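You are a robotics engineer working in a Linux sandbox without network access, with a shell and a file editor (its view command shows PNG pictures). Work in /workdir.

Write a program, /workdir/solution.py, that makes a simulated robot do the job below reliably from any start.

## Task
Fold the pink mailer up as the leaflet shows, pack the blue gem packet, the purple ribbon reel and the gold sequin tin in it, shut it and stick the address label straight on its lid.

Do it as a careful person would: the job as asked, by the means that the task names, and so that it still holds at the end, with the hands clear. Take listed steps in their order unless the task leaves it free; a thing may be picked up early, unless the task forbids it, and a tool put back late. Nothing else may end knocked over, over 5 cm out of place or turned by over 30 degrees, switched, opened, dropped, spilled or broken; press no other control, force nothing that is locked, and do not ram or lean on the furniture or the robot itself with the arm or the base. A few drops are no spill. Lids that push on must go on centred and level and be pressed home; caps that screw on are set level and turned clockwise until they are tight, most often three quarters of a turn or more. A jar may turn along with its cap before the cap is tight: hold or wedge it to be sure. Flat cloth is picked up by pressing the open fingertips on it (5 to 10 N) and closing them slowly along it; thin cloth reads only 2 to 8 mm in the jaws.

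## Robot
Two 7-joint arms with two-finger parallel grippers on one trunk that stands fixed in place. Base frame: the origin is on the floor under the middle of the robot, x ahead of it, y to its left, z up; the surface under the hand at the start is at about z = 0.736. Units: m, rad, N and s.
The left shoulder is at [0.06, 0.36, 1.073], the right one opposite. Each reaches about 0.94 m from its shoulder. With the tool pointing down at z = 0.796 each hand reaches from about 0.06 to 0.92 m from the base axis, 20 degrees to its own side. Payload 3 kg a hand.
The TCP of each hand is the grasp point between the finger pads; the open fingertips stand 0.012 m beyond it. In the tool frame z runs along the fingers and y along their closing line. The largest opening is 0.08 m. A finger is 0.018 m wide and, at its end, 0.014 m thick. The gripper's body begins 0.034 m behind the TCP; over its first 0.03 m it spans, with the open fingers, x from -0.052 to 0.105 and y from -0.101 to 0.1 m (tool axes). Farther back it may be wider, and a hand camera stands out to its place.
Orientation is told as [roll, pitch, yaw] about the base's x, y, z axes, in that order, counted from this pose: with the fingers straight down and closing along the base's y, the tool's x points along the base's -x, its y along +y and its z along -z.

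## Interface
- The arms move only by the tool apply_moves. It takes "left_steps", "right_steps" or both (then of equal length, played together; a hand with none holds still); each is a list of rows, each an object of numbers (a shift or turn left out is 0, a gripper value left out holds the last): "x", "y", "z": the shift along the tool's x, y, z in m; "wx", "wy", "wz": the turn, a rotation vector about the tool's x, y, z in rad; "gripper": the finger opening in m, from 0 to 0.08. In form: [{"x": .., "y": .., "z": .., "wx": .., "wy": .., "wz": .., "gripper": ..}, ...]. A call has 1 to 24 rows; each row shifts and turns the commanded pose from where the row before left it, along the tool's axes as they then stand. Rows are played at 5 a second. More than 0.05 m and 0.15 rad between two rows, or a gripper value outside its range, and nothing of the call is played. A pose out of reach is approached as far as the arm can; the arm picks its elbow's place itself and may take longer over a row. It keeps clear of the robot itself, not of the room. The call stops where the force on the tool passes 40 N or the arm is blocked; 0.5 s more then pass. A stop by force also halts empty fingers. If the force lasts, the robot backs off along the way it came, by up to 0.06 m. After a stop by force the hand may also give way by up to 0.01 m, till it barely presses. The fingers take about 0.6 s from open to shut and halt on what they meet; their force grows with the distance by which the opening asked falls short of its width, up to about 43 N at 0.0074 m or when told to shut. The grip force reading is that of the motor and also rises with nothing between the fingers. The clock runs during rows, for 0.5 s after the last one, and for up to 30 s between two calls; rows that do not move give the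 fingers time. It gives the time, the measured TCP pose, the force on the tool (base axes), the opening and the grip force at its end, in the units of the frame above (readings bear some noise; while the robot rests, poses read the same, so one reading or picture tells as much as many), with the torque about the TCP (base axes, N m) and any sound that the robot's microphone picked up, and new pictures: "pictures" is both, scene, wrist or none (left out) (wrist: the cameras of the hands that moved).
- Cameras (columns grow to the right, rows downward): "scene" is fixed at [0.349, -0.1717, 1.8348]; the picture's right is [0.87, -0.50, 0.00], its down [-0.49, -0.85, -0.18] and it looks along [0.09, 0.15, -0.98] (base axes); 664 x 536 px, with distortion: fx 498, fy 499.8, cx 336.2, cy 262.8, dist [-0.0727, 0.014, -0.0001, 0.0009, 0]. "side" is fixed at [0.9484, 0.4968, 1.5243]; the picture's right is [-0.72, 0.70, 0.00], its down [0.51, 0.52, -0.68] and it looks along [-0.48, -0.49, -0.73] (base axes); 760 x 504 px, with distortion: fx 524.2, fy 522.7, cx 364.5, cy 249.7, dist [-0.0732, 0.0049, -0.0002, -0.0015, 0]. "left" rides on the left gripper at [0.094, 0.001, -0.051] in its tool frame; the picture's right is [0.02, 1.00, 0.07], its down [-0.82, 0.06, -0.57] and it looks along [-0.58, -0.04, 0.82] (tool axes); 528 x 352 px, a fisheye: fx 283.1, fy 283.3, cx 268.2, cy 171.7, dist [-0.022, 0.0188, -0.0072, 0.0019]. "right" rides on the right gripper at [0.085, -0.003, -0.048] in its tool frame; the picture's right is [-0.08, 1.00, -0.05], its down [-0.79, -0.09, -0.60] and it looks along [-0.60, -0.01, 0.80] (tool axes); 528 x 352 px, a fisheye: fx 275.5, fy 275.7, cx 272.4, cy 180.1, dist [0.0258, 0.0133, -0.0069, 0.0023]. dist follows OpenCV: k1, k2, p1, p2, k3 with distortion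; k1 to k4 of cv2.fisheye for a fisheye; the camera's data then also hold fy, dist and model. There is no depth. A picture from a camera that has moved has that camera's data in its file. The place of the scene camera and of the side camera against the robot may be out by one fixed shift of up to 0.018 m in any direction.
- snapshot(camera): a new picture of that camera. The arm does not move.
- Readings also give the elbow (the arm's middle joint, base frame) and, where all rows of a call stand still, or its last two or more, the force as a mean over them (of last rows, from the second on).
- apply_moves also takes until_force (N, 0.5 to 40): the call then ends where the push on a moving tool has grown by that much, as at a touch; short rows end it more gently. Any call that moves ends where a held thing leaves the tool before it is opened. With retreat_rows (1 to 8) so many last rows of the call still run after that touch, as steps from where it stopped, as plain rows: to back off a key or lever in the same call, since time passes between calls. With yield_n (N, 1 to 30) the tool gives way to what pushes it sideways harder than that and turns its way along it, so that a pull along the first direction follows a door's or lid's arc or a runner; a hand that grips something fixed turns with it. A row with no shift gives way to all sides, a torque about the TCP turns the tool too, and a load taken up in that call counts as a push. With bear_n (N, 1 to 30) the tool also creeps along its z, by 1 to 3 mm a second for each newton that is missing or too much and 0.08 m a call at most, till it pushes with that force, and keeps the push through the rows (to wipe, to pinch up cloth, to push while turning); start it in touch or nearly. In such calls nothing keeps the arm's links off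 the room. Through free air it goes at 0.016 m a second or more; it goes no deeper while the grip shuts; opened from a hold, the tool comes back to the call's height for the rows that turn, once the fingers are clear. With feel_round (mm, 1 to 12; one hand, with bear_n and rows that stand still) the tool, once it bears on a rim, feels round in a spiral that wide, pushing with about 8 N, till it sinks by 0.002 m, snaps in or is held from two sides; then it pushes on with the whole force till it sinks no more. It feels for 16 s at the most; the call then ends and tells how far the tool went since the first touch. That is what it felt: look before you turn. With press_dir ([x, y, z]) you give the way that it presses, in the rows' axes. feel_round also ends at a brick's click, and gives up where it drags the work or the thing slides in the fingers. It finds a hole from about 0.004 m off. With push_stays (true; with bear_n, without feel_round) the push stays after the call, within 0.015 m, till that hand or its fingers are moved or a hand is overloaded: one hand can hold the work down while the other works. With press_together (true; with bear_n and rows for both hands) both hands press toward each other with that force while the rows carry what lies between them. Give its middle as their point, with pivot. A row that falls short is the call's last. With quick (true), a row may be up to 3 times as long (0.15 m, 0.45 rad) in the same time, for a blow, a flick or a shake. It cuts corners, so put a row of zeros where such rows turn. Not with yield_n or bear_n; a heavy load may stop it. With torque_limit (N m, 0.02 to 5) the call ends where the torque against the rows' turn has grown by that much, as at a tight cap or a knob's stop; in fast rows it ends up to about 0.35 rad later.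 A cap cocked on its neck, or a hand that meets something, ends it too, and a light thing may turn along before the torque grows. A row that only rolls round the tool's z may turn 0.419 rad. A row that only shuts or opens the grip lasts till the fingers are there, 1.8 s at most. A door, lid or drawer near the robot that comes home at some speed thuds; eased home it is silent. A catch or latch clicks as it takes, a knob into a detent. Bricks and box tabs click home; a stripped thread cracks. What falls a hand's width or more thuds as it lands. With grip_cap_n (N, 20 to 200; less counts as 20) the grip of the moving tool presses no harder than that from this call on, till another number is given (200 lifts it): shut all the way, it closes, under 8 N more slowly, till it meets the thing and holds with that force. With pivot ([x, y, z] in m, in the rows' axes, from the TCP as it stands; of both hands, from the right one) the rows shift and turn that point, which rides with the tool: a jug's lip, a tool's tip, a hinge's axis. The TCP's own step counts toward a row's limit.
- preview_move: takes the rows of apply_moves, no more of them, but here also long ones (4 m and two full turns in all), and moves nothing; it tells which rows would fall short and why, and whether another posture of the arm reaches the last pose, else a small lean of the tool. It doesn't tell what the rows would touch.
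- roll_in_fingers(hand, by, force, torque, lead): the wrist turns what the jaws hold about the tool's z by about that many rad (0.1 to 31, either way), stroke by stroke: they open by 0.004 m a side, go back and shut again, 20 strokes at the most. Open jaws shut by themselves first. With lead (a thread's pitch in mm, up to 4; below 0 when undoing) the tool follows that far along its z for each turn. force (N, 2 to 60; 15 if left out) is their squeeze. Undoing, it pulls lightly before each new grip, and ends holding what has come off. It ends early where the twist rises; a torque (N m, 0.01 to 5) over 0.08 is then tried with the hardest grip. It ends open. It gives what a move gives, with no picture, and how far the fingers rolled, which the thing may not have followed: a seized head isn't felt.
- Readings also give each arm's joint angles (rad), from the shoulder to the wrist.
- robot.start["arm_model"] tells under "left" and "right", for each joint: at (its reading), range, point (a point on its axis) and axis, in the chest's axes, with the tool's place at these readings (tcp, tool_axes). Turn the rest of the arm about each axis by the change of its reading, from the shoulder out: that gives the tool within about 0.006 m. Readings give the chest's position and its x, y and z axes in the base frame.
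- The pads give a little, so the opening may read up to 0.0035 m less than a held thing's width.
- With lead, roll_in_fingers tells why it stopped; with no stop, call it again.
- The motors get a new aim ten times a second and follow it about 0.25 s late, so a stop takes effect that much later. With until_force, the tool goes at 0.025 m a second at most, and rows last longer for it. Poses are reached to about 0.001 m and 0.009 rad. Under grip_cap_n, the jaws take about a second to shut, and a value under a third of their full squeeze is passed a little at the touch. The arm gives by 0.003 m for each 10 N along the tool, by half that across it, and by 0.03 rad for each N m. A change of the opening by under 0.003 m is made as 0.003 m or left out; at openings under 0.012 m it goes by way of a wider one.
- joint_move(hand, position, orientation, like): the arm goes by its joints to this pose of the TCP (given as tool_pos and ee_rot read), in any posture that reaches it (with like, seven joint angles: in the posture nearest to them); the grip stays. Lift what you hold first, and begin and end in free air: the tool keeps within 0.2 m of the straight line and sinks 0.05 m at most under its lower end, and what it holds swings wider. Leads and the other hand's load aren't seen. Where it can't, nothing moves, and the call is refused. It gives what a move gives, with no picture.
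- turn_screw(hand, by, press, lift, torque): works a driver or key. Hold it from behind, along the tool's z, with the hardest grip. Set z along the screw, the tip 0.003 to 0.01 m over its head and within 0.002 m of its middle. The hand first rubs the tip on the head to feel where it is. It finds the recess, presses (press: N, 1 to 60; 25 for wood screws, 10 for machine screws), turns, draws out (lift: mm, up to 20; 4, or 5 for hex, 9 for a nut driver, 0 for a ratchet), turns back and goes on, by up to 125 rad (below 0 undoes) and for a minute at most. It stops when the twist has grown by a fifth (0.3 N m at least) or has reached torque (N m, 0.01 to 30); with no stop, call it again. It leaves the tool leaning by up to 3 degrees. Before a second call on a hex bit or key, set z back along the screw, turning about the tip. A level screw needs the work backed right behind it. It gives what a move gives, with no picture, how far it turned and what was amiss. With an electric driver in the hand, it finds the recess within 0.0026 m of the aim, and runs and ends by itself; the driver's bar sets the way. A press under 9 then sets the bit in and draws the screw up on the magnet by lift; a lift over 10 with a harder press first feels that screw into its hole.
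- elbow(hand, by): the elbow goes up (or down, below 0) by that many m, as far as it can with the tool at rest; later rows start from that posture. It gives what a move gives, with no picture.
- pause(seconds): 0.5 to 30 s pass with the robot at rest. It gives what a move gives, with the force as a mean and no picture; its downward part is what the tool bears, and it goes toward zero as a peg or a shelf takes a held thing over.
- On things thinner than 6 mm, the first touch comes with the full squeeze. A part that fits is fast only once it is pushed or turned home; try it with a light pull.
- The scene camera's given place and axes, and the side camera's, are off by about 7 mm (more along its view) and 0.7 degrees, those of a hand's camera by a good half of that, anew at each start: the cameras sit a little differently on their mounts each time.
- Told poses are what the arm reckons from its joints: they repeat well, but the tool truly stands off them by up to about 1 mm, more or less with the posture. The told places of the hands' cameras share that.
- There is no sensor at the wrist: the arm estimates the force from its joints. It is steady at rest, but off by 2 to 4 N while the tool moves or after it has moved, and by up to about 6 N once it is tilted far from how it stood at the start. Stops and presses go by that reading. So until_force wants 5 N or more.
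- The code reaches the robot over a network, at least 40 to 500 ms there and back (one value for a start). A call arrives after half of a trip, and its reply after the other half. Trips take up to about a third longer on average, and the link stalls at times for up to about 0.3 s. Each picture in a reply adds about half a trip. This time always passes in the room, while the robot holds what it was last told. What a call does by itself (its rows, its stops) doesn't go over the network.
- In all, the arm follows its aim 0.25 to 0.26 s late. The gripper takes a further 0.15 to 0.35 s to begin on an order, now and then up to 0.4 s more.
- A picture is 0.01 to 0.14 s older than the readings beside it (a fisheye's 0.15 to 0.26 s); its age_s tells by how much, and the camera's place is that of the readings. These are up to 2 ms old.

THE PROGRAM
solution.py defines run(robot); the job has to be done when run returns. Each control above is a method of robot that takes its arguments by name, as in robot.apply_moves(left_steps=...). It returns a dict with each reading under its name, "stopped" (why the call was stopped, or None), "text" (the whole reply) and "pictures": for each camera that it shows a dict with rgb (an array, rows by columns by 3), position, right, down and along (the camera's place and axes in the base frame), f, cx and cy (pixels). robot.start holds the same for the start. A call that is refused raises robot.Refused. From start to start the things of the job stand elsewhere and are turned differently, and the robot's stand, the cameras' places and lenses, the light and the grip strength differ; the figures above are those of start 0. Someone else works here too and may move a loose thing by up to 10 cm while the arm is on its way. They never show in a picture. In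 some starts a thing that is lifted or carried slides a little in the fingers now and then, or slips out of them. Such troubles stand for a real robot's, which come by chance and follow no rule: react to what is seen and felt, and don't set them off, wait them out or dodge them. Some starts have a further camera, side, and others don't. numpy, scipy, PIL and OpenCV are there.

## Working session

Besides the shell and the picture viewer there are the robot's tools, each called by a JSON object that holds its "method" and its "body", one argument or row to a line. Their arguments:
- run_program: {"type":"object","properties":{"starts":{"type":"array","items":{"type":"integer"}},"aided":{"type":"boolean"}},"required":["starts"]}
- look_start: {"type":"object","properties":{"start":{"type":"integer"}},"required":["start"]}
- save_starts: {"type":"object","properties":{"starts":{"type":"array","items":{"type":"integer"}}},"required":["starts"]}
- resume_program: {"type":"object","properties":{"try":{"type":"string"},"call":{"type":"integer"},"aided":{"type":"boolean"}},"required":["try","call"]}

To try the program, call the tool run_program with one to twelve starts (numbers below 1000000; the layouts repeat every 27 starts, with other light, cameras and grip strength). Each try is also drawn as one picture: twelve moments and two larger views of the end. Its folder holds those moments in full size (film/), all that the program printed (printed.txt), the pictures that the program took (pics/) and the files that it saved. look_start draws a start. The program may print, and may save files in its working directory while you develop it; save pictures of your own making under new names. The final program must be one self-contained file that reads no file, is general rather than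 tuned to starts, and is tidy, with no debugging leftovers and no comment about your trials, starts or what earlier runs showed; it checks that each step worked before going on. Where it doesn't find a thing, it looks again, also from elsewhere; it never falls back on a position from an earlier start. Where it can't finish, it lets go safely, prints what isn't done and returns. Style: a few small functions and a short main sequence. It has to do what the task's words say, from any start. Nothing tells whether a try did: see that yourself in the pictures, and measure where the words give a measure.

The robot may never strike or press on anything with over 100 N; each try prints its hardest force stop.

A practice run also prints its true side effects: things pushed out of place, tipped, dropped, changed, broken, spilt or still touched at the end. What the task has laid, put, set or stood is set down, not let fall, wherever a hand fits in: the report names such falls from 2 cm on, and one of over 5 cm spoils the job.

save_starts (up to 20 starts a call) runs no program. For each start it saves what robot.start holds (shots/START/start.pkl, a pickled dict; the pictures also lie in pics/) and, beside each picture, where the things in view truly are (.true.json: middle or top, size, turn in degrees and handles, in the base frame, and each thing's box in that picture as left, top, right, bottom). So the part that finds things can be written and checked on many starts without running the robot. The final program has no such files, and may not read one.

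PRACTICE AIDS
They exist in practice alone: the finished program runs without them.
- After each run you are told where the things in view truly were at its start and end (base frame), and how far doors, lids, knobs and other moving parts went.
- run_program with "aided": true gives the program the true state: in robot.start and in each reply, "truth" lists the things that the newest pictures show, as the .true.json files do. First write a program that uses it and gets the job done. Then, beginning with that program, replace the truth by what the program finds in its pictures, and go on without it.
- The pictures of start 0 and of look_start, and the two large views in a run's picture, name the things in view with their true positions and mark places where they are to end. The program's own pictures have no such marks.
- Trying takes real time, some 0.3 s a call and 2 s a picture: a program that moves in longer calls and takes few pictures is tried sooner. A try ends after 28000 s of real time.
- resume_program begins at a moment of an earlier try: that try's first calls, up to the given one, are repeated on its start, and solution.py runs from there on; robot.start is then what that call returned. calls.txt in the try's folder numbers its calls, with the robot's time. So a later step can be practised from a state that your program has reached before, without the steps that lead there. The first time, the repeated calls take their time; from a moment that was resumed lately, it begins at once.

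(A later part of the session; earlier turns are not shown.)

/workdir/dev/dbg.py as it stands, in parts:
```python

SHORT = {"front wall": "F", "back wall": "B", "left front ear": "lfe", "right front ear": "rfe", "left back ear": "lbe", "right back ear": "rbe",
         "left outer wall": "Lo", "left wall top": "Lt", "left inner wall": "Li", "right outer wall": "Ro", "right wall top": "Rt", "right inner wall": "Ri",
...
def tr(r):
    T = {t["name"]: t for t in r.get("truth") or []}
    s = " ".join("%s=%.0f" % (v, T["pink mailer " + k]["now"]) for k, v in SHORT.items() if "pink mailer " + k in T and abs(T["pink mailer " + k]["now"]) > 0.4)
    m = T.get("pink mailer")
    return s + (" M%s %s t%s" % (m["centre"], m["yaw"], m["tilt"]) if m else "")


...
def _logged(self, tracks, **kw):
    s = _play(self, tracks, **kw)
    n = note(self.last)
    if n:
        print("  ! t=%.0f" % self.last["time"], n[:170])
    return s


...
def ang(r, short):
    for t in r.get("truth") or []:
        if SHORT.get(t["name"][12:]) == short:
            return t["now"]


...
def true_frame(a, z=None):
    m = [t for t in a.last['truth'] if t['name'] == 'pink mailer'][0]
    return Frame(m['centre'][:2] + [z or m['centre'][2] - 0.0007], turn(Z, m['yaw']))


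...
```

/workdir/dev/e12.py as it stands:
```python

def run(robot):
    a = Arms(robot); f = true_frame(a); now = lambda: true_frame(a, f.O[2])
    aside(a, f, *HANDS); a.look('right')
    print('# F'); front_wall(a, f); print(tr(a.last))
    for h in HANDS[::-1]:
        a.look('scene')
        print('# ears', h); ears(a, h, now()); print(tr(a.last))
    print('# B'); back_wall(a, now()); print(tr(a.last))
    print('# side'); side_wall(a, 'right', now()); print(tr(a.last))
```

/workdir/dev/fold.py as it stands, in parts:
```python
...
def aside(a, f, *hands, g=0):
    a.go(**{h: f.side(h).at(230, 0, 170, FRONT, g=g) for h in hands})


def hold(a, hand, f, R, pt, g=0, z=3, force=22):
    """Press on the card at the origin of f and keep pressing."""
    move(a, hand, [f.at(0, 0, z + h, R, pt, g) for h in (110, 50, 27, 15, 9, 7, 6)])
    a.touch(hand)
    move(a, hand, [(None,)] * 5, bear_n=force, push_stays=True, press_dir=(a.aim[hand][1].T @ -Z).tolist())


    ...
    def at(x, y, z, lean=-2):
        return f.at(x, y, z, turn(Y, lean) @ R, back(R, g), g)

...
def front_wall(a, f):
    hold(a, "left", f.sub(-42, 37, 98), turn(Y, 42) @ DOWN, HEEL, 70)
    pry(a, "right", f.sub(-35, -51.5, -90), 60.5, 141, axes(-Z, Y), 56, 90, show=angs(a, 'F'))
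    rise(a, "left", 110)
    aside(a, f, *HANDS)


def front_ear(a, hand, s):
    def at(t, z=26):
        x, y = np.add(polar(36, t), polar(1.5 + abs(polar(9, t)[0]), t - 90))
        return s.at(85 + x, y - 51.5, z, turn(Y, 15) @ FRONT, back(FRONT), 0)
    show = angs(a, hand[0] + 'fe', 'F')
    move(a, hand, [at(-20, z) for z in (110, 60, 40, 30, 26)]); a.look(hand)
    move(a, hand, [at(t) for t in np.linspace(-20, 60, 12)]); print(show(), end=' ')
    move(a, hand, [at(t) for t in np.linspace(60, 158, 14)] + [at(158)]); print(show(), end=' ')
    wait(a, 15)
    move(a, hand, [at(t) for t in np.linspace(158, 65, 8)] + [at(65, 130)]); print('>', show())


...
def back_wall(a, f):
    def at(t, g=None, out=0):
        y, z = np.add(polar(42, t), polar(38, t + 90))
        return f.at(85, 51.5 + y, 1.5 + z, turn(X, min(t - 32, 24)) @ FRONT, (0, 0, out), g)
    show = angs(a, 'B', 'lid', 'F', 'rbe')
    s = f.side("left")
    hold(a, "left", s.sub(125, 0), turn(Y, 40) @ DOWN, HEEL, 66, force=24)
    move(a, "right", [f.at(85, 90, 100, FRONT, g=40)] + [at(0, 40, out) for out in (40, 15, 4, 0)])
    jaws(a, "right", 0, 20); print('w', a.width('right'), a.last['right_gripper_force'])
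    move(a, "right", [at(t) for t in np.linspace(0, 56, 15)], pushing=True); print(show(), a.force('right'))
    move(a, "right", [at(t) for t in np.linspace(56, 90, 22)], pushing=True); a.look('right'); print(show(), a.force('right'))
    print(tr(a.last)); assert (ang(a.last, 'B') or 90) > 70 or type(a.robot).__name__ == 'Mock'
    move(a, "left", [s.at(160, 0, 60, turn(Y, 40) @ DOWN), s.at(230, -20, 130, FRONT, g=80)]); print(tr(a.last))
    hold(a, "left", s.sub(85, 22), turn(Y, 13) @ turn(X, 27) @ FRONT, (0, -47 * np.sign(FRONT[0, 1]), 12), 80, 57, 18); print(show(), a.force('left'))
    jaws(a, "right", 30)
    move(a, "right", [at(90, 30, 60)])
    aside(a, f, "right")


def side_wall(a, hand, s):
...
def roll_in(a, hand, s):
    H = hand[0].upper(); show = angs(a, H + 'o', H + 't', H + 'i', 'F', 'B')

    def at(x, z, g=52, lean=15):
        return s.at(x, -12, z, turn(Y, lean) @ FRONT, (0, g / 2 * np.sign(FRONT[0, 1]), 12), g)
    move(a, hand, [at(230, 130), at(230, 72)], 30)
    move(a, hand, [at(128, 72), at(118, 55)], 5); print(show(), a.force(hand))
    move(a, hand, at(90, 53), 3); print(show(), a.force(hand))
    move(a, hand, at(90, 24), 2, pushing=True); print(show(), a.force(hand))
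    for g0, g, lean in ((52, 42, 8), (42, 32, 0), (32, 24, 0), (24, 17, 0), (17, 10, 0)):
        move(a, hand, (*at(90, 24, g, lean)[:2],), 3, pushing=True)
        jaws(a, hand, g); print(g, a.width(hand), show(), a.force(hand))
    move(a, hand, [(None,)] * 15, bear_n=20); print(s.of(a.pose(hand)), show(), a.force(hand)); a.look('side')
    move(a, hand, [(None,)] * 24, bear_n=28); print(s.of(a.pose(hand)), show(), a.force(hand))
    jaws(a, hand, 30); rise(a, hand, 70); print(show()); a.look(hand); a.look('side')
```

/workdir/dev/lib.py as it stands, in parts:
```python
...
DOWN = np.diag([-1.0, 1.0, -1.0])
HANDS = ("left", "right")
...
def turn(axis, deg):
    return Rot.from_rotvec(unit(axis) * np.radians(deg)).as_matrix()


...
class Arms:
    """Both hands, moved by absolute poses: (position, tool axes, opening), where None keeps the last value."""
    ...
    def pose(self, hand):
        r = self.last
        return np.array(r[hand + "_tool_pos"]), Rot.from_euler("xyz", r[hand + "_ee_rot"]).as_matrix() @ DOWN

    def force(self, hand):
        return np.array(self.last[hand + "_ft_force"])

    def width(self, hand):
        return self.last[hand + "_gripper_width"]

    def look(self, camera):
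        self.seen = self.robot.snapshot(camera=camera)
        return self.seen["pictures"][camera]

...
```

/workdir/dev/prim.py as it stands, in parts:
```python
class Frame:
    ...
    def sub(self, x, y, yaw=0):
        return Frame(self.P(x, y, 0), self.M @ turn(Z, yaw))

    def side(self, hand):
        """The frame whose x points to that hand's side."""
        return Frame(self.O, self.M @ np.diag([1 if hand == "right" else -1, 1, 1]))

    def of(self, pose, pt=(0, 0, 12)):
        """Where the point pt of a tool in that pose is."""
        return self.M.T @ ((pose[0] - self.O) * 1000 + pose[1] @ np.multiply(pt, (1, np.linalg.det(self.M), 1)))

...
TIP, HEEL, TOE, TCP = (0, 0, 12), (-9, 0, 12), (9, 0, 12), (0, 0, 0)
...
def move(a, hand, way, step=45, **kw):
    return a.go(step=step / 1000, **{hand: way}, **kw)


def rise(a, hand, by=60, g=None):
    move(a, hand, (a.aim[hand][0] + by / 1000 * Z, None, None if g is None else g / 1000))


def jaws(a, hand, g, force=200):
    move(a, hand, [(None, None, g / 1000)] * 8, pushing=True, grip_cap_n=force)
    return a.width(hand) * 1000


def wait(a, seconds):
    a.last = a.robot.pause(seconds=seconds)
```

{"method": "resume_program", "body": {
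  "try": "039_start15",
  "call": 122,
  "aided": true
}}

```text
start 15: the program ran to its end; ended at 437 s after 23 calls; force stops 1, the hardest at 40 N; side effects: kit box left back ear is still touched; picture: runs/040_start15/film.png
truly, at the start (base frame, m): pink mailer middle [0.526, -0.018, 0.74], turned -92.0 degrees; blue gem packet middle [0.582, 0.26, 0.748], turned -102.0 degrees; pink mailer inside top [0.53, -0.018, 0.742], turned -92.0 degrees; purple ribbon reel middle [0.324, 0.202, 0.747], turned 98.0 degrees; gold sequin tin middle [0.605, -0.264, 0.746], turned -97.0 degrees; address label middle [0.654, -0.375, 0.814], turned -94.0 degrees; label feeder middle [0.702, -0.379, 0.776], turned -94.0 degrees; pink mailer left inner wall middle [0.532, 0.168, 0.74], turned to -0.0 degrees (shut 90.0, open 0.0); pink mailer left wall top middle [0.531, 0.135, 0.74], turned to -0.0 degrees (shut 90.0, open 0.0); pink mailer left outer wall middle [0.53, 0.101, 0.74], turned to -0.0 degrees (shut 90.0, open 0.0); pink mailer right inner wall middle [0.521, -0.204, 0.74], turned to -0.0 degrees (shut 90.0, open 0.0); pink mailer left back ear middle [0.61, 0.087, 0.74], turned to 0.0 degrees (shut 90.0, open 0.0); pink mailer left front ear middle [0.449, 0.092, 0.74], turned to -0.0 degrees (shut 90.0, open 0.0); pink mailer right wall top middle [0.522, -0.171, 0.74], turned to -0.0 degrees (shut 90.0, open 0.0); pink mailer right back ear middle [0.604, -0.128, 0.74], turned to 0.0 degrees (shut 90.0, open 0.0); pink mailer right outer wall middle [0.523, -0.137, 0.74], turned to -0.0 degrees (shut 90.0, open 0.0)
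truly, at the end (base frame, m): pink mailer middle [0.551, -0.021, 0.74], turned -92.0 degrees; blue gem packet middle [0.582, 0.26, 0.748], turned -102.0 degrees; pink mailer inside top [0.555, -0.021, 0.742], turned -92.0 degrees; purple ribbon reel middle [0.324, 0.202, 0.747], turned 98.0 degrees; gold sequin tin middle [0.605, -0.264, 0.746], turned -97.0 degrees; address label middle [0.654, -0.375, 0.814], turned -94.0 degrees; pink mailer right inner wall middle [0.548, -0.12, 0.806], turned to 75.6 degrees (shut 90.0, open 0.0); pink mailer left outer wall middle [0.555, 0.098, 0.741], turned to 0.9 degrees (shut 90.0, open 0.0); pink mailer left wall top middle [0.556, 0.132, 0.741], turned to 0.2 degrees (shut 90.0, open 0.0); pink mailer left back ear middle [0.582, 0.061, 0.769], turned to 94.0 degrees (shut 90.0, open 0.0); pink mailer right front ear middle [0.514, -0.106, 0.773], turned to 87.8 degrees (shut 90.0, open 0.0); pink mailer right wall top middle [0.547, -0.147, 0.792], turned to 32.1 degrees (shut 90.0, open 0.0); pink mailer left front ear middle [0.519, 0.065, 0.773], turned to 89.5 degrees (shut 90.0, open 0.0); pink mailer left inner wall middle [0.557, 0.165, 0.742], turned to -0.0 degrees (shut 90.0, open 0.0); pink mailer right lid wing middle [0.599, -0.122, 0.851], turned to -1.5 degrees (shut 90.0, open 0.0); pink mailer right outer wall middle [0.548, -0.128, 0.765], turned to 51.9 degrees (shut 90.0, open 0.0)
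truly, parts that move: pink mailer left inner wall turns from 90 (shut) to 0 (open) degrees: -0 at the start, -0 to -0 on the way, -0 at the end; pink mailer left wall top turns from 90 (shut) to 0 (open) degrees: -0 at the start, -0 to 0.3 on the way, 0.2 at the end; pink mailer left outer wall turns from 90 (shut) to 0 (open) degrees: -0 at the start, -0 to 1.1 on the way, 0.9 at the end; pink mailer right inner wall turns from 90 (shut) to 0 (open) degrees: -0 at the start, -0 to 129.7 on the way, 75.6 at the end; pink mailer left back ear turns from 90 (shut) to 0 (open) degrees: 0 at the start, 0 to 99.9 on the way, 94 at the end; pink mailer left front ear turns from 90 (shut) to 0 (open) degrees: -0 at the start, -0 to 89.7 on the way, 89.5 at the end; pink mailer right wall top turns from 90 (shut) to 0 (open) degrees: -0 at the start, -0 to 58.1 on the way, 32.1 at the end; pink mailer right back ear turns from 90 (shut) to 0 (open) degrees: 0 at the start, 0 to 91.2 on the way, 90 at the end
# roll
75/16/91/?/? [-0.3 -0.7  1.9]
85/10/90/?/? [-1.5 -5.1  4. ]
88/17/109/?/? [-0.4 -3.9  4.1]
42 0.0406 89/17/122/?/? [-2.1 -2.3  0.6]
  ! t=412 stopped in row 2 (right hand): the held thing left the tool; the commanded pose is now the measured one
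32 0.0311 90/20/130/?/? [0.  0.2 1.9]
24 0.0245 90/31/126/?/? [-1.8  4.5  2.4]
  ! t=419 stopped in row 5 (right hand): the held thing left the tool; the commanded pose is now the measured one
17 0.0168 90/44/124/?/? [-2.4  4.3 -1.6]
10 0.0109 90/55/122/?/? [1.5 2.4 0.8]
  ! t=425 stopped in row 3 (right hand): the force on the tool passed its limit at 40 N (the readings are from after the stop); the commanded pose is now the measured one
[ 85.12206144 -11.57504399  21.300204  ] 90/54/122/?/? [-0.1 -1.5  1.2]
[ 84.8444601  -11.10183599  20.90086399] 90/58/118/?/? [-9.2 -6.4 27.5]
52/32/76/?/?
lfe=90 rfe=88 lbe=94 Lo=1 Ro=52 Rt=32 Ri=76 rw=-2 M[0.551, -0.021, 0.74] -92.0 t0
```

```bash
cd /workdir; ls runs/040_start15/pics; python3 - <<'E'
import cv2,glob,numpy as np
fs=sorted(glob.glob('runs/040_start15/pics/*.png'))[-3:]
a=[cv2.imread(f) for f in fs]
o=[cv2.resize(a[0][120:380,230:560],None,fx=1.6,fy=1.6,interpolation=cv2.INTER_CUBIC),cv2.resize(a[2][120:380,230:560],None,fx=1.6,fy=1.6,interpolation=cv2.INTER_CUBIC),cv2.resize(a[1][::-1,::-1],(624,416))]
cv2.imwrite('v/a.png',np.hstack(o))
E
```

```text
177_side.json
177_side.png
182_right.json
182_right.png
183_side.json
183_side.png
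```

View /workdir/v/a.png

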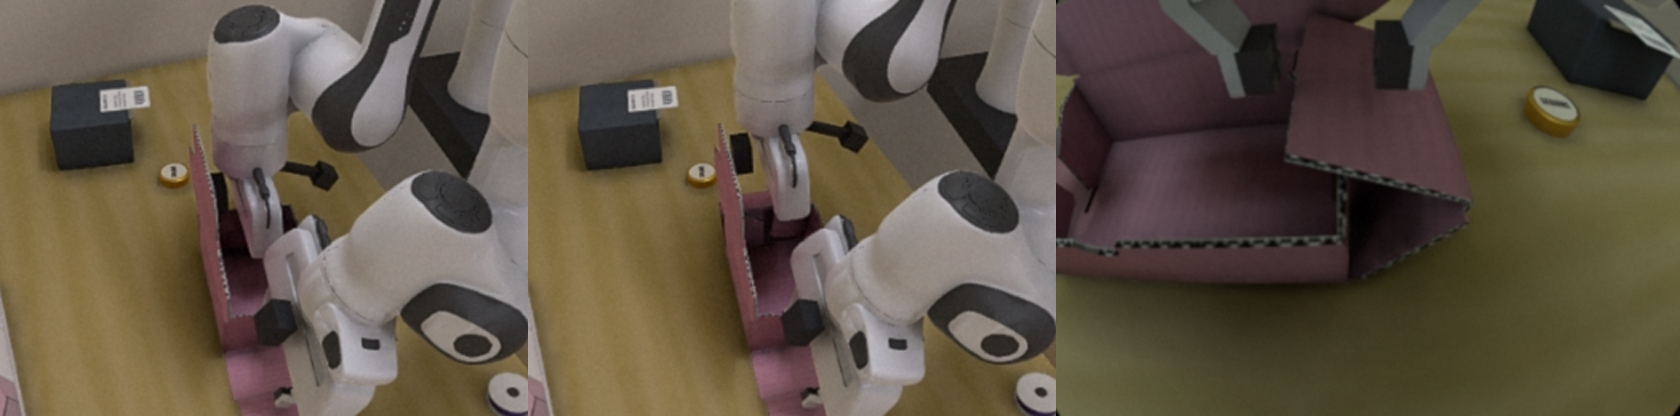

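```bash
cd /workdir/dev; cat > e14.py <<'E'

def run(robot):
    a = Arms(robot); s = true_frame(a, .7393); hand = 'right'
    show = lambda t: print(t, a.width(hand), np.round(s.of(a.pose(hand)), 1), np.round(a.force(hand)), tr(a.last))
    a.look('scene'); show('start')
    jaws(a, hand, 0, 20); show('shut')
    for k in range(6):
        move(a, hand, (a.aim[hand][0] - 0.002 * Z,), 0.5, pushing=True); show('down')
        if a.force(hand)[2] > 28: break
    wait(a, 10); show('wait')
    jaws(a, hand, 24); show('open')
E
./mk prim.py fold.py dbg.py e14.py; grep -c . ../runs/040_start15/calls.txt; sed -n 134,139p ../runs/040_start15/calls.txt
```

```text
145
134 416.1 s apply_moves
135 417.2 s apply_moves
136 419.2 s apply_moves
137 420.3 s apply_moves
138 423.8 s apply_moves
139 425.0 s apply_moves
```

{"method": "resume_program", "body": {
  "try": "040_start15",
  "call": 137,
  "aided": true
}}

```text
start 15: the program ran to its end; ended at 447 s after 10 calls; force stops 0; side effects: kit box left back ear is still touched; kit box right inner is still touched; kit box right roll is still touched; picture: runs/041_start15/film.png
truly, at the start (base frame, m): pink mailer middle [0.526, -0.018, 0.74], turned -92.0 degrees; blue gem packet middle [0.582, 0.26, 0.748], turned -102.0 degrees; pink mailer inside top [0.53, -0.018, 0.742], turned -92.0 degrees; purple ribbon reel middle [0.324, 0.202, 0.747], turned 98.0 degrees; gold sequin tin middle [0.605, -0.264, 0.746], turned -97.0 degrees; address label middle [0.654, -0.375, 0.814], turned -94.0 degrees; label feeder middle [0.702, -0.379, 0.776], turned -94.0 degrees; pink mailer left inner wall middle [0.532, 0.168, 0.74], turned to -0.0 degrees (shut 90.0, open 0.0); pink mailer left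 wall top middle [0.531, 0.135, 0.74], turned to -0.0 degrees (shut 90.0, open 0.0); pink mailer left outer wall middle [0.53, 0.101, 0.74], turned to -0.0 degrees (shut 90.0, open 0.0); pink mailer right inner wall middle [0.521, -0.204, 0.74], turned to -0.0 degrees (shut 90.0, open 0.0); pink mailer left back ear middle [0.61, 0.087, 0.74], turned to 0.0 degrees (shut 90.0, open 0.0); pink mailer left front ear middle [0.449, 0.092, 0.74], turned to -0.0 degrees (shut 90.0, open 0.0); pink mailer right wall top middle [0.522, -0.171, 0.74], turned to -0.0 degrees (shut 90.0, open 0.0); pink mailer right back ear middle [0.604, -0.128, 0.74], turned to 0.0 degrees (shut 90.0, open 0.0); pink mailer right outer wall middle [0.523, -0.137, 0.74], turned to -0.0 degrees (shut 90.0, open 0.0)
truly, at the end (base frame, m): pink mailer middle [0.548, -0.018, 0.74], turned -92.0 degrees; blue gem packet middle [0.582, 0.26, 0.748], turned -102.0 degrees; pink mailer inside top [0.552, -0.018, 0.742], turned -92.0 degrees; purple ribbon reel middle [0.324, 0.202, 0.747], turned 98.0 degrees; gold sequin tin middle [0.605, -0.264, 0.746], turned -97.0 degrees; address label middle [0.654, -0.375, 0.814], turned -94.0 degrees; pink mailer right outer wall middle [0.545, -0.106, 0.771], turned to 90.1 degrees (shut 90.0, open 0.0); pink mailer right inner wall middle [0.546, -0.095, 0.776], turned to 115.1 degrees (shut 90.0, open 0.0); pink mailer right front ear middle [0.511, -0.102, 0.773], turned to 89.6 degrees (shut 90.0, open 0.0); pink mailer right wall top middle [0.545, -0.103, 0.803], turned to 54.2 degrees (shut 90.0, open 0.0); pink mailer right back ear middle [0.573, -0.104, 0.769], turned to 89.9 degrees (shut 90.0, open 0.0); pink mailer left outer wall middle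 [0.553, 0.101, 0.741], turned to 0.6 degrees (shut 90.0, open 0.0); pink mailer left wall top middle [0.554, 0.135, 0.741], turned to 0.2 degrees (shut 90.0, open 0.0); pink mailer left back ear middle [0.58, 0.063, 0.769], turned to 96.5 degrees (shut 90.0, open 0.0); pink mailer left front ear middle [0.517, 0.068, 0.773], turned to 89.6 degrees (shut 90.0, open 0.0); pink mailer left inner wall middle [0.555, 0.168, 0.742], turned to -0.0 degrees (shut 90.0, open 0.0)
truly, parts that move: pink mailer left inner wall turns from 90 (shut) to 0 (open) degrees: -0 at the start, -0 to -0 on the way, -0 at the end; pink mailer left wall top turns from 90 (shut) to 0 (open) degrees: -0 at the start, -0 to 0.2 on the way, 0.2 at the end; pink mailer left outer wall turns from 90 (shut) to 0 (open) degrees: -0 at the start, -0 to 0.9 on the way, 0.6 at the end; pink mailer right inner wall turns from 90 (shut) to 0 (open) degrees: -0 at the start, -0 to 129.7 on the way, 115.1 at the end; pink mailer left back ear turns from 90 (shut) to 0 (open) degrees: 0 at the start, 0 to 99.9 on the way, 96.5 at the end; pink mailer left front ear turns from 90 (shut) to 0 (open) degrees: -0 at the start, -0 to 89.7 on the way, 89.6 at the end; pink mailer right wall top turns from 90 (shut) to 0 (open) degrees: -0 at the start, -0 to 60.6 on the way, 54.2 at the end; pink mailer right back ear turns from 90 (shut) to 0 (open) degrees: 0 at the start, 0 to 91.2 on the way, 89.9 at the end
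start 0.0166 [ 83.5 -13.2  24. ] [ 2.  5. -4.] lfe=90 rfe=90 lbe=98 rbe=91 Lo=0 Ro=90 Rt=47 Ri=125 M[0.548, -0.017, 0.741] -92.0 t0
shut 0.0091 [ 85.6 -12.7  23.6] [-1.  2.  1.] lfe=90 rfe=90 lbe=96 rbe=90 Lo=1 Ro=90 Rt=57 Ri=122 M[0.548, -0.018, 0.741] -92.0 t0
down 0.009 [ 85.8 -13.   22.9] [-6. -1.  4.] lfe=90 rfe=90 lbe=96 rbe=90 Lo=1 Ro=90 Rt=58 Ri=122 M[0.548, -0.018, 0.74] -92.0 t0
down 0.0089 [ 85.9 -12.9  22.8] [-7. -2.  9.] lfe=90 rfe=90 lbe=96 rbe=90 Lo=1 Ro=90 Rt=58 Ri=121 M[0.548, -0.018, 0.74] -92.0 t0
down 0.0089 [ 85.9 -12.8  22.7] [-6. -1. 13.] lfe=90 rfe=90 lbe=96 rbe=90 Lo=1 Ro=90 Rt=59 Ri=121 M[0.548, -0.018, 0.74] -92.0 t0
down 0.009 [ 85.8 -12.8  22.7] [-8. -2. 18.] lfe=90 rfe=90 lbe=96 rbe=90 Lo=1 Ro=90 Rt=59 Ri=120 M[0.548, -0.018, 0.74] -92.0 t0
down 0.009 [ 85.8 -12.8  22.5] [-10.  -3.  23.] lfe=90 rfe=90 lbe=96 rbe=90 Lo=1 Ro=90 Rt=60 Ri=120 M[0.548, -0.018, 0.74] -92.0 t0
down 0.009 [ 85.7 -12.4  21.6] [-8. -4. 22.] lfe=90 rfe=90 lbe=96 rbe=90 Lo=1 Ro=90 Rt=60 Ri=120 M[0.548, -0.018, 0.74] -92.0 t0
wait 0.009 [ 85.7 -12.1  21.5] [-7. -4. 21.] lfe=90 rfe=90 lbe=96 rbe=90 Lo=1 Ro=90 Rt=61 Ri=119 M[0.548, -0.018, 0.74] -92.0 t0
open 0.0241 [ 85.5 -11.6  21.1] [-2.  2.  1.] lfe=90 rfe=90 lbe=96 rbe=90 Lo=1 Ro=90 Rt=54 Ri=115 M[0.548, -0.018, 0.74] -92.0 t0
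```

```bash
cd /workdir/dev; python3 - <<'E'
s=open('fold.py').read()
a=s.index('    for g0, g, lean in')
s=s[:a]+'''    for g, lean in ((42, 8), (32, 0), (24, 0), (17, 0), (10, 0)):
        move(a, hand, at(90, 26, g, lean)[:2], 3, pushing=True)
        jaws(a, hand, g); print(g, a.width(hand), show(), a.force(hand))
    for k in range(8):
        move(a, hand, (a.aim[hand][0] - 0.002 * Z,), 0.5, pushing=True); print(round(s.of(a.pose(hand))[2], 1), show(), np.round(a.force(hand)))
        if a.force(hand)[2] > 20: break
    jaws(a, hand, 30); rise(a, hand, 70); print(show()); a.look(hand); a.look('side')
'''
open('fold.py','w').write(s)
E
cat > e15.py <<'E'

def run(robot):
    a = Arms(robot); f = true_frame(a); now = lambda: true_frame(a, f.O[2])
    aside(a, f, *HANDS)
    hold(a, "left", f.side('left').sub(125, 0), turn(Y, 40) @ DOWN, HEEL, 66)
    side_wall(a, 'right', now()); roll_in(a, 'right', now()); print(tr(a.last))
E
./mk prim.py fold.py dbg.py e15.py; python3 mock.py 15
```

```text
             gap   40 (8, 8)@42 joint (0.5, 'r4', 34) low  18 ymin -0.49 leaflet 0.10
```

{"method": "run_program", "body": {
  "starts": [15],
  "aided": true
}}

```text
start 15: the program ran to its end; ended at 140 s after 55 calls; force stops 0; side effects: kit box left side is still touched; picture: runs/042_start15/film.png
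truly, at the start (base frame, m): pink mailer middle [0.526, -0.018, 0.74], turned -92.0 degrees; blue gem packet middle [0.582, 0.26, 0.748], turned -102.0 degrees; pink mailer inside top [0.53, -0.018, 0.742], turned -92.0 degrees; purple ribbon reel middle [0.324, 0.202, 0.747], turned 98.0 degrees; gold sequin tin middle [0.605, -0.264, 0.746], turned -97.0 degrees; address label middle [0.654, -0.375, 0.814], turned -94.0 degrees; label feeder middle [0.702, -0.379, 0.776], turned -94.0 degrees; pink mailer left inner wall middle [0.532, 0.168, 0.74], turned to -0.0 degrees (shut 90.0, open 0.0); pink mailer left wall top middle [0.531, 0.135, 0.74], turned to -0.0 degrees (shut 90.0, open 0.0); pink mailer left outer wall middle [0.53, 0.101, 0.74], turned to -0.0 degrees (shut 90.0, open 0.0); pink mailer right inner wall middle [0.521, -0.204, 0.74], turned to -0.0 degrees (shut 90.0, open 0.0); pink mailer left back ear middle [0.61, 0.087, 0.74], turned to 0.0 degrees (shut 90.0, open 0.0); pink mailer left front ear middle [0.449, 0.092, 0.74], turned to -0.0 degrees (shut 90.0, open 0.0); pink mailer right wall top middle [0.522, -0.171, 0.74], turned to -0.0 degrees (shut 90.0, open 0.0); pink mailer right back ear middle [0.604, -0.128, 0.74], turned to 0.0 degrees (shut 90.0, open 0.0); pink mailer right outer wall middle [0.523, -0.137, 0.74], turned to -0.0 degrees (shut 90.0, open 0.0)
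truly, at the end (base frame, m): pink mailer middle [0.528, -0.018, 0.74], turned -92.0 degrees; blue gem packet middle [0.582, 0.26, 0.748], turned -102.0 degrees; pink mailer inside top [0.532, -0.018, 0.742], turned -92.0 degrees; purple ribbon reel middle [0.324, 0.202, 0.747], turned 98.0 degrees; gold sequin tin middle [0.605, -0.264, 0.746], turned -97.0 degrees; address label middle [0.654, -0.375, 0.814], turned -94.0 degrees; pink mailer left outer wall middle [0.531, 0.101, 0.74], turned to -0.0 degrees (shut 90.0, open 0.0); pink mailer left wall top middle [0.532, 0.135, 0.74], turned to 0.3 degrees (shut 90.0, open 0.0); pink mailer right inner wall middle [0.525, -0.122, 0.807], turned to 93.2 degrees (shut 90.0, open 0.0); pink mailer right wall top middle [0.524, -0.146, 0.791], turned to 8.4 degrees (shut 90.0, open 0.0); pink mailer left inner wall middle [0.533, 0.168, 0.741], turned to -0.0 degrees (shut 90.0, open 0.0); pink mailer right outer wall middle [0.525, -0.125, 0.764], turned to 50.9 degrees (shut 90.0, open 0.0); pink mailer left back ear middle [0.611, 0.087, 0.741], turned to 0.9 degrees (shut 90.0, open 0.0); pink mailer left front ear middle [0.45, 0.092, 0.741], turned to 0.9 degrees (shut 90.0, open 0.0); pink mailer right front ear middle [0.444, -0.123, 0.74], turned to -0.0 degrees (shut 90.0, open 0.0); pink mailer right back ear middle [0.605, -0.128, 0.74], turned to -0.0 degrees (shut 90.0, open 0.0)
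truly, parts that move: pink mailer left inner wall turns from 90 (shut) to 0 (open) degrees: -0 at the start, -0 to -0 on the way, -0 at the end; pink mailer left wall top turns from 90 (shut) to 0 (open) degrees: -0 at the start, -0 to 0.3 on the way, 0.3 at the end; pink mailer left outer wall turns from 90 (shut) to 0 (open) degrees: -0 at the start, -0 to 5.1 on the way, -0 at the end; pink mailer right inner wall turns from 90 (shut) to 0 (open) degrees: -0 at the start, -0 to 154.7 on the way, 93.2 at the end; pink mailer left back ear turns from 90 (shut) to 0 (open) degrees: 0 at the start, 0 to 4.6 on the way, 0.9 at the end; pink mailer left front ear turns from 90 (shut) to 0 (open) degrees: -0 at the start, -0 to 4.7 on the way, 0.9 at the end; pink mailer right wall top turns from 90 (shut) to 0 (open) degrees: -0 at the start, -2.3 to 20.5 on the way, 8.4 at the end; pink mailer right back ear turns from 90 (shut) to 0 (open) degrees: 0 at the start, 0 to 0 on the way, -0 at the end
0.1 | e-1.0 -0/14/14 6.0 | e-1.0 -0/14/31 6.0 rest 0/1/12 7/11/133 [ 2. -2.  0.] > ?/1/73
w 0.0029 0/3/87
84/-2/21 [-0.9 -0.8  3. ]
rest 47/-1/44
79/6/98/?/? [0.2 0.2 0.4]
89/5/92/0/? [ 1.1 -0.6 -1.3]
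89/8/118/0/? [-0.1  0.5  2.2]
42 0.0403 88/7/131/?/? [-3.2 -0.8  0.1]
32 0.0322 89/7/141/?/? [-0.9  0.9  0. ]
24 0.0226 90/8/150/?/? [0.5 0.2 0.6]
17 0.0154 90/11/155/?/? [2.  1.9 1.9]
10 0.0101 89/20/154/?/? [-2.6  1.7 -1.6]
23.1 89/20/154/?/? [-0.  2.  2.]
22.9 89/20/154/?/? [-0.  2.  4.]
22.9 89/20/154/?/? [-2.  1.  9.]
23.0 90/19/154/?/? [-4.  0. 14.]
23.0 90/19/154/?/? [-3.  0. 18.]
22.9 90/19/154/?/? [-7.  0. 22.]
74/9/99/?/?
lfe=5 lbe=5 Lo=5 Ro=74 Rt=9 Ri=99 M[0.528, -0.017, 0.748] -92.0 t5
```

```bash
cd /workdir/dev; python3 - <<'E'
s=open('fold.py').read()
s=s.replace("60.5, 141, axes","60.5, 162, axes")
s=s.replace('''FRONT, g=80)]); print(tr(a.last))
''','''FRONT, g=80)]); print(tr(a.last))
    f = f.sub(0, -18); s = f.side("left")
    move(a, "right", at(90), 1.5, pushing=True); print(tr(a.last), a.force('right'))
''').replace("    print(tr(a.last)); assert (ang(a.last, 'B') or 90) > 70 or type(a.robot).__name__ == 'Mock'\n","")
a=s.index('    for g, lean in')
s=s[:a]+'''    for g, lean in ((42, 8), (32, 0), (24, 0), (17, 0), (9, 0)):
        move(a, hand, at(90, 26, g, lean)[:2], 3, pushing=True)
        jaws(a, hand, g)
    print(a.width(hand), show(), a.force(hand)); a.look('scene')
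    for k in range(9):
        move(a, hand, (a.aim[hand][0] - 0.002 * Z,), 0.5, pushing=True); print(round(s.of(a.pose(hand))[2], 1), show(), np.round(a.force(hand)))
        if a.force(hand)[2] > 20: break
    for d in (X, Y):
        p = a.aim[hand][0]; move(a, hand, [(p + k * 0.004 * s.M @ d,) for k in (-1, 1, -1, 1, 0)], 2, pushing=True); print(round(s.of(a.pose(hand))[2], 1), show(), np.round(a.force(hand)))
    jaws(a, hand, 60); rise(a, hand, 70); print(show()); a.look(hand); a.look('side')
'''
open('fold.py','w').write(s)
E
echo "    print('# roll'); roll_in(a, 'right', now()); print(tr(a.last))" >> e12.py
./mk prim.py fold.py dbg.py e12.py; python3 mock.py 15 | tail -3
```

```text
B            gap   23 (8, 8)@99 joint (0.13, 'l6', 100) low  18 ymin -0.49 leaflet 0.19
side         gap   26 (8, 8)@129 joint (0.13, 'l6', 106) low  26 ymin -0.49 leaflet 0.05
roll         gap   12 (8, 8)@142 joint (0.13, 'l6', 134) low  26 ymin -0.49 leaflet 0.01
```

{"method": "run_program", "body": {
  "starts": [15],
  "aided": true
}}

```text
start 15: the program ran to its end; ended at 454 s after 154 calls; force stops 2, the hardest at 47 N; side effects: kit box left inner is still touched; picture: runs/043_start15/film.png
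truly, at the start (base frame, m): pink mailer middle [0.526, -0.018, 0.74], turned -92.0 degrees; blue gem packet middle [0.582, 0.26, 0.748], turned -102.0 degrees; pink mailer inside top [0.53, -0.018, 0.742], turned -92.0 degrees; purple ribbon reel middle [0.324, 0.202, 0.747], turned 98.0 degrees; gold sequin tin middle [0.605, -0.264, 0.746], turned -97.0 degrees; address label middle [0.654, -0.375, 0.814], turned -94.0 degrees; label feeder middle [0.702, -0.379, 0.776], turned -94.0 degrees; pink mailer left inner wall middle [0.532, 0.168, 0.74], turned to -0.0 degrees (shut 90.0, open 0.0); pink mailer left wall top middle [0.531, 0.135, 0.74], turned to -0.0 degrees (shut 90.0, open 0.0); pink mailer left outer wall middle [0.53, 0.101, 0.74], turned to -0.0 degrees (shut 90.0, open 0.0); pink mailer right inner wall middle [0.521, -0.204, 0.74], turned to -0.0 degrees (shut 90.0, open 0.0); pink mailer left back ear middle [0.61, 0.087, 0.74], turned to 0.0 degrees (shut 90.0, open 0.0); pink mailer left front ear middle [0.449, 0.092, 0.74], turned to -0.0 degrees (shut 90.0, open 0.0); pink mailer right wall top middle [0.522, -0.171, 0.74], turned to -0.0 degrees (shut 90.0, open 0.0); pink mailer right back ear middle [0.604, -0.128, 0.74], turned to 0.0 degrees (shut 90.0, open 0.0); pink mailer right outer wall middle [0.523, -0.137, 0.74], turned to -0.0 degrees (shut 90.0, open 0.0)
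truly, at the end (base frame, m): pink mailer middle [0.55, 0.012, 0.74], turned -92.0 degrees; blue gem packet middle [0.579, 0.287, 0.748], turned -99.0 degrees; pink mailer inside top [0.554, 0.012, 0.742], turned -92.0 degrees; purple ribbon reel middle [0.324, 0.202, 0.747], turned 98.0 degrees; gold sequin tin middle [0.605, -0.264, 0.746], turned -97.0 degrees; address label middle [0.654, -0.375, 0.814], turned -94.0 degrees; pink mailer left outer wall middle [0.555, 0.131, 0.74], turned to 0.0 degrees (shut 90.0, open 0.0); pink mailer left wall top middle [0.556, 0.165, 0.74], turned to -0.4 degrees (shut 90.0, open 0.0); pink mailer left front ear middle [0.491, 0.121, 0.768], turned to -22.4 degrees (shut 90.0, open 0.0); pink mailer left back ear middle [0.609, 0.095, 0.777], turned to 89.5 degrees (shut 90.0, open 0.0); pink mailer right inner wall middle [0.544, -0.129, 0.781], turned to 92.8 degrees (shut 90.0, open 0.0); pink mailer right front ear middle [0.482, -0.091, 0.768], turned to -21.4 degrees (shut 90.0, open 0.0); pink mailer left inner wall middle [0.558, 0.198, 0.741], turned to 0.7 degrees (shut 90.0, open 0.0); pink mailer right back ear middle [0.602, -0.076, 0.777], turned to 87.8 degrees (shut 90.0, open 0.0); pink mailer right outer wall middle [0.545, -0.106, 0.746], turned to 10.9 degrees (shut 90.0, open 0.0); pink mailer right wall top middle [0.544, -0.139, 0.753], turned to 12.2 degrees (shut 90.0, open 0.0)
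truly, parts that move: pink mailer left inner wall turns from 90 (shut) to 0 (open) degrees: -0 at the start, -0 to 2.1 on the way, 0.7 at the end; pink mailer left wall top turns from 90 (shut) to 0 (open) degrees: -0 at the start, -0.4 to 2.5 on the way, -0.4 at the end; pink mailer left outer wall turns from 90 (shut) to 0 (open) degrees: -0 at the start, -0.2 to 5.8 on the way, 0 at the end; pink mailer right inner wall turns from 90 (shut) to 0 (open) degrees: -0 at the start, -0 to 154.4 on the way, 92.8 at the end; pink mailer left back ear turns from 90 (shut) to 0 (open) degrees: 0 at the start, -0.1 to 150.7 on the way, 89.5 at the end; pink mailer left front ear turns from 90 (shut) to 0 (open) degrees: -0 at the start, -58.7 to 0.4 on the way, -22.4 at the end; pink mailer right wall top turns from 90 (shut) to 0 (open) degrees: -0 at the start, -0 to 25.6 on the way, 12.2 at the end; pink mailer right back ear turns from 90 (shut) to 0 (open) degrees: 0 at the start, -0.1 to 151.1 on the way, 87.8 at the end
# F
0.0 | e0.0 15 11.0 | e-3.0 38 9.0 rest 15 148 [10.  2. 16.] > 93
lfe=-34 rfe=-34 M[0.532, -0.019, 0.74] -92.0 t0
# ears right
0.3 | e0.0 26 4.0 | e-2.0 51 1.0 rest 22 151 [-2. -0.  1.] > 90
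  ! t=145 stopped in row 9 (right hand): the force on the tool passed its limit at 40 N (the readings are from after the stop); the commanded pose is now the measured one
-17/69 -16/65 > -17/?
lfe=-17 rfe=-17 rbe=90 M[0.551, -0.006, 0.741] -91.0 t0
# ears left
-0.5 | e0.0 25 8.0 | e0.0 47 3.0 rest 21 151 [ 1. -1.  2.] > 90
  ! t=240 stopped in row 9 (left hand): the force on the tool passed its limit at 47 N (the readings are from after the stop); the commanded pose is now the measured one
-19/? -19/69 > -19/?
lfe=-19 rfe=-19 lbe=90 rbe=90 M[0.553, -0.013, 0.741] -89.0 t0
# B
w 0.0029 18.3
50/?/?/89 [ 4.6 -1.1 -0.3]
?/?/?/89 [ 0.6 -2.8  9.6]
F=73 B=78 rfe=-19 rbe=89 rw=1 M[0.55, -0.013, 0.74] -90.0 t0
F=73 B=82 rfe=-19 rbe=87 rw=1 M[0.537, -0.011, 0.74] -92.0 t0 [0.3 2.8 4.7]
?/?/?/87 [-6.1  2.  16.4]
F=73 B=93 lfe=-19 lbe=92 Lo=1 rw=1 M[0.545, -0.011, 0.74] -92.0 t0
# side
0.0 | e-1.0 -0/14/14 7.0 | e-1.0 -0/18/28 5.0 rest 1/5/10 5/18/125 [-0.  0.  2.] > ?/?/69
w 0.0029 0/9/80
30/7/58 [0.3 0.3 0.1]
rest 14/7/68
F=83 B=46 lfe=-22 rfe=-21 lbe=90 Li=1 Rt=7 Ri=68 M[0.551, 0.013, 0.74] -92.0 t0
# roll
17/12/110/?/? [-1.2 -0.3  1.3]
28/14/122/?/? [ 0.5 -0.9  0.2]
17/?/154/83/? [-1.4  0.7  1.6]
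0.0086 17/13/149/?/? [-2.  -0.3  0.3]
23.5 17/13/151/?/? [-2.  1.  2.]
21.8 16/13/153/?/? [-1.  1.  1.]
19.3 15/14/154/?/? [0. 2. 2.]
17.4 14/16/154/?/? [-1.  2.  3.]
15.5 12/18/154/?/? [-2.  1.  3.]
13.4 10/20/154/?/? [-2.  1.  3.]
11.9 9/22/154/?/? [-2.  1.  3.]
10.3 9/24/154/?/? [-2.  0.  2.]
8.4 7/26/154/?/? [-1.  0.  1.]
7.9 6/26/154/?/? [-1. -1.  1.]
7.9 5/25/154/?/? [1. 2. 1.]
11/12/94/?/?
lfe=-22 rfe=-21 lbe=90 rbe=88 Li=1 Ro=11 Rt=12 Ri=94 M[0.55, 0.012, 0.74] -92.0 t0
```

```bash
cd /workdir/dev; python3 - <<'E'
s=open('fold.py').read()
s=s.replace("at(-20, z) for z","at(-65, z) for z").replace("np.linspace(-20, 60, 12)","np.linspace(-65, 60, 18)")
open('fold.py','w').write(s)
s=open('dbg.py').read()
s=s.replace('''n[:170])
''','''n[:110])
        if "passed its limit" in n and STRICT: raise SystemExit
''').replace("SHORT = {","STRICT = True\nSHORT = {")
open('dbg.py','w').write(s)
E
./mk prim.py fold.py dbg.py e12.py; python3 mock.py 15 | grep ears
```

```text
ears         gap   25 (8, 8)@78 joint (0.39, 'r4', 50) low  23 ymin -0.49 leaflet 0.22
```

{"method": "run_program", "body": {
  "starts": [15],
  "aided": true
}}

```text
start 15: the program ran to its end; ended at 459 s after 157 calls; force stops 0; side effects: kit box left front ear is still touched; kit box flap is still touched; kit box left back ear is still touched; picture: runs/044_start15/film.png
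truly, at the start (base frame, m): pink mailer middle [0.526, -0.018, 0.74], turned -92.0 degrees; blue gem packet middle [0.582, 0.26, 0.748], turned -102.0 degrees; pink mailer inside top [0.53, -0.018, 0.742], turned -92.0 degrees; purple ribbon reel middle [0.324, 0.202, 0.747], turned 98.0 degrees; gold sequin tin middle [0.605, -0.264, 0.746], turned -97.0 degrees; address label middle [0.654, -0.375, 0.814], turned -94.0 degrees; label feeder middle [0.702, -0.379, 0.776], turned -94.0 degrees; pink mailer left inner wall middle [0.532, 0.168, 0.74], turned to -0.0 degrees (shut 90.0, open 0.0); pink mailer left wall top middle [0.531, 0.135, 0.74], turned to -0.0 degrees (shut 90.0, open 0.0); pink mailer left outer wall middle [0.53, 0.101, 0.74], turned to -0.0 degrees (shut 90.0, open 0.0); pink mailer right inner wall middle [0.521, -0.204, 0.74], turned to -0.0 degrees (shut 90.0, open 0.0); pink mailer left back ear middle [0.61, 0.087, 0.74], turned to 0.0 degrees (shut 90.0, open 0.0); pink mailer left front ear middle [0.449, 0.092, 0.74], turned to -0.0 degrees (shut 90.0, open 0.0); pink mailer right wall top middle [0.522, -0.171, 0.74], turned to -0.0 degrees (shut 90.0, open 0.0); pink mailer right back ear middle [0.604, -0.128, 0.74], turned to 0.0 degrees (shut 90.0, open 0.0); pink mailer right outer wall middle [0.523, -0.137, 0.74], turned to -0.0 degrees (shut 90.0, open 0.0)
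truly, at the end (base frame, m): pink mailer middle [0.527, -0.007, 0.74], turned -97.0 degrees; blue gem packet middle [0.582, 0.26, 0.748], turned -102.0 degrees; pink mailer inside top [0.531, -0.007, 0.742], turned -97.0 degrees; purple ribbon reel middle [0.324, 0.202, 0.747], turned 98.0 degrees; gold sequin tin middle [0.605, -0.264, 0.746], turned -97.0 degrees; address label middle [0.654, -0.375, 0.814], turned -94.0 degrees; pink mailer left outer wall middle [0.542, 0.111, 0.741], turned to 0.3 degrees (shut 90.0, open 0.0); pink mailer left front ear middle [0.506, 0.075, 0.77], turned to 105.9 degrees (shut 90.0, open 0.0); pink mailer left wall top middle [0.546, 0.145, 0.741], turned to 0.2 degrees (shut 90.0, open 0.0); pink mailer left back ear middle [0.565, 0.067, 0.769], turned to 108.2 degrees (shut 90.0, open 0.0); pink mailer right lid wing middle [0.56, -0.111, 0.851], turned to 0.1 degrees (shut 90.0, open 0.0); pink mailer right front ear middle [0.486, -0.087, 0.77], turned to 89.1 degrees (shut 90.0, open 0.0); pink mailer right back ear middle [0.543, -0.096, 0.768], turned to 85.7 degrees (shut 90.0, open 0.0); pink mailer left inner wall middle [0.55, 0.178, 0.741], turned to 0.0 degrees (shut 90.0, open 0.0); pink mailer left lid wing middle [0.585, 0.086, 0.851], turned to 0.1 degrees (shut 90.0, open 0.0); pink mailer right outer wall middle [0.512, -0.125, 0.74], turned to 0.0 degrees (shut 90.0, open 0.0)
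truly, parts that move: pink mailer left inner wall turns from 90 (shut) to 0 (open) degrees: -0 at the start, -0 to -0 on the way, 0 at the end; pink mailer left wall top turns from 90 (shut) to 0 (open) degrees: -0 at the start, -0 to 0.3 on the way, 0.2 at the end; pink mailer left outer wall turns from 90 (shut) to 0 (open) degrees: -0 at the start, -0 to 0.7 on the way, 0.3 at the end; pink mailer right inner wall turns from 90 (shut) to 0 (open) degrees: -0 at the start, -0 to 16.1 on the way, 2.2 at the end; pink mailer left back ear turns from 90 (shut) to 0 (open) degrees: 0 at the start, -0.1 to 150 on the way, 108.2 at the end; pink mailer left front ear turns from 90 (shut) to 0 (open) degrees: -0 at the start, -57 to 152.8 on the way, 105.9 at the end; pink mailer right wall top turns from 90 (shut) to 0 (open) degrees: -0 at the start, -0 to 22 on the way, 6.3 at the end; pink mailer right back ear turns from 90 (shut) to 0 (open) degrees: 0 at the start, -0.1 to 151.2 on the way, 85.7 at the end
# F
0.1 | e0.0 15 9.0 | e-3.0 39 11.0 rest 15 148 [ 6.  4. 15.] > 93
lfe=-32 rfe=-32 M[0.532, -0.019, 0.74] -91.0 t0
# ears right
0.2 | e0.0 25 5.0 | e-1.0 49 2.0 rest 21 151 [-1. -1.  1.] > 90
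55/? 152/84 > 90/?
lfe=-32 rfe=90 rbe=90 M[0.532, -0.016, 0.74] -92.0 t0
# ears left
-0.6 | e0.0 26 7.0 | e-1.0 49 1.0 rest 22 150 [2. 0. 1.] > 90
55/? 153/84 > 91/?
lfe=91 rfe=90 lbe=90 rbe=90 M[0.533, -0.019, 0.74] -92.0 t0
# B
w 0.0029 19.3
49/?/?/89 [2.8 2.4 3.6]
?/?/?/89 [-1.3 -0.1 10.7]
F=84 B=77 rfe=90 rbe=89 M[0.528, -0.019, 0.74] -93.0 t0
F=84 B=82 rfe=90 rbe=85 M[0.52, -0.015, 0.74] -97.0 t0 [0.4 1.7 3.3]
?/?/?/86 [-5.2  2.4 15.5]
F=84 B=90 lfe=92 lbe=91 Lo=0 M[0.527, -0.016, 0.74] -96.0 t0
# side
0.0 | e-1.0 6/7/7 6.0 | e-4.0 1/22/16 3.0 rest 0/6/2 -0/6/2 [-0. -2.  0.] > ?/?/2
w 0.0 -0/6/2
-0/?/? [ 0.1  0.3 -0.5]
rest -0/?/?
F=87 B=91 lfe=103 rfe=90 lbe=106 M[0.528, -0.008, 0.74] -96.0 t0
# roll
-0/6/?/?/? [ 0.4  0.9 -0.8]
-0/?/?/87/? [ 0.4  0.4 -0.4]
-0/?/?/87/? [0.4 3.6 0.3]
0.0096 -0/6/?/?/? [-1.8  1.7  0.1]
24.3 -0/6/?/?/? [-2.  3.  1.]
22.7 -0/6/?/?/? [-3.  1.  2.]
21.2 -0/6/?/?/? [-2.  0.  3.]
18.9 -0/6/?/?/? [-1.  2.  0.]
16.2 -0/6/?/?/? [-1.  2.  3.]
14.3 -0/6/?/?/? [-0. -0.  1.]
12.5 -0/6/?/?/? [-2.  0.  1.]
10.9 -0/6/?/?/? [-3.  1.  1.]
10.3 -0/6/?/?/? [-1.  2.  4.]
10.0 -0/6/?/?/? [-1. -2.  3.]
8.9 0/6/?/?/? [ 1.  1. -0.]
0/?/?/?/?
lfe=106 rfe=89 lbe=108 rbe=86 M[0.527, -0.007, 0.74] -97.0 t0
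```

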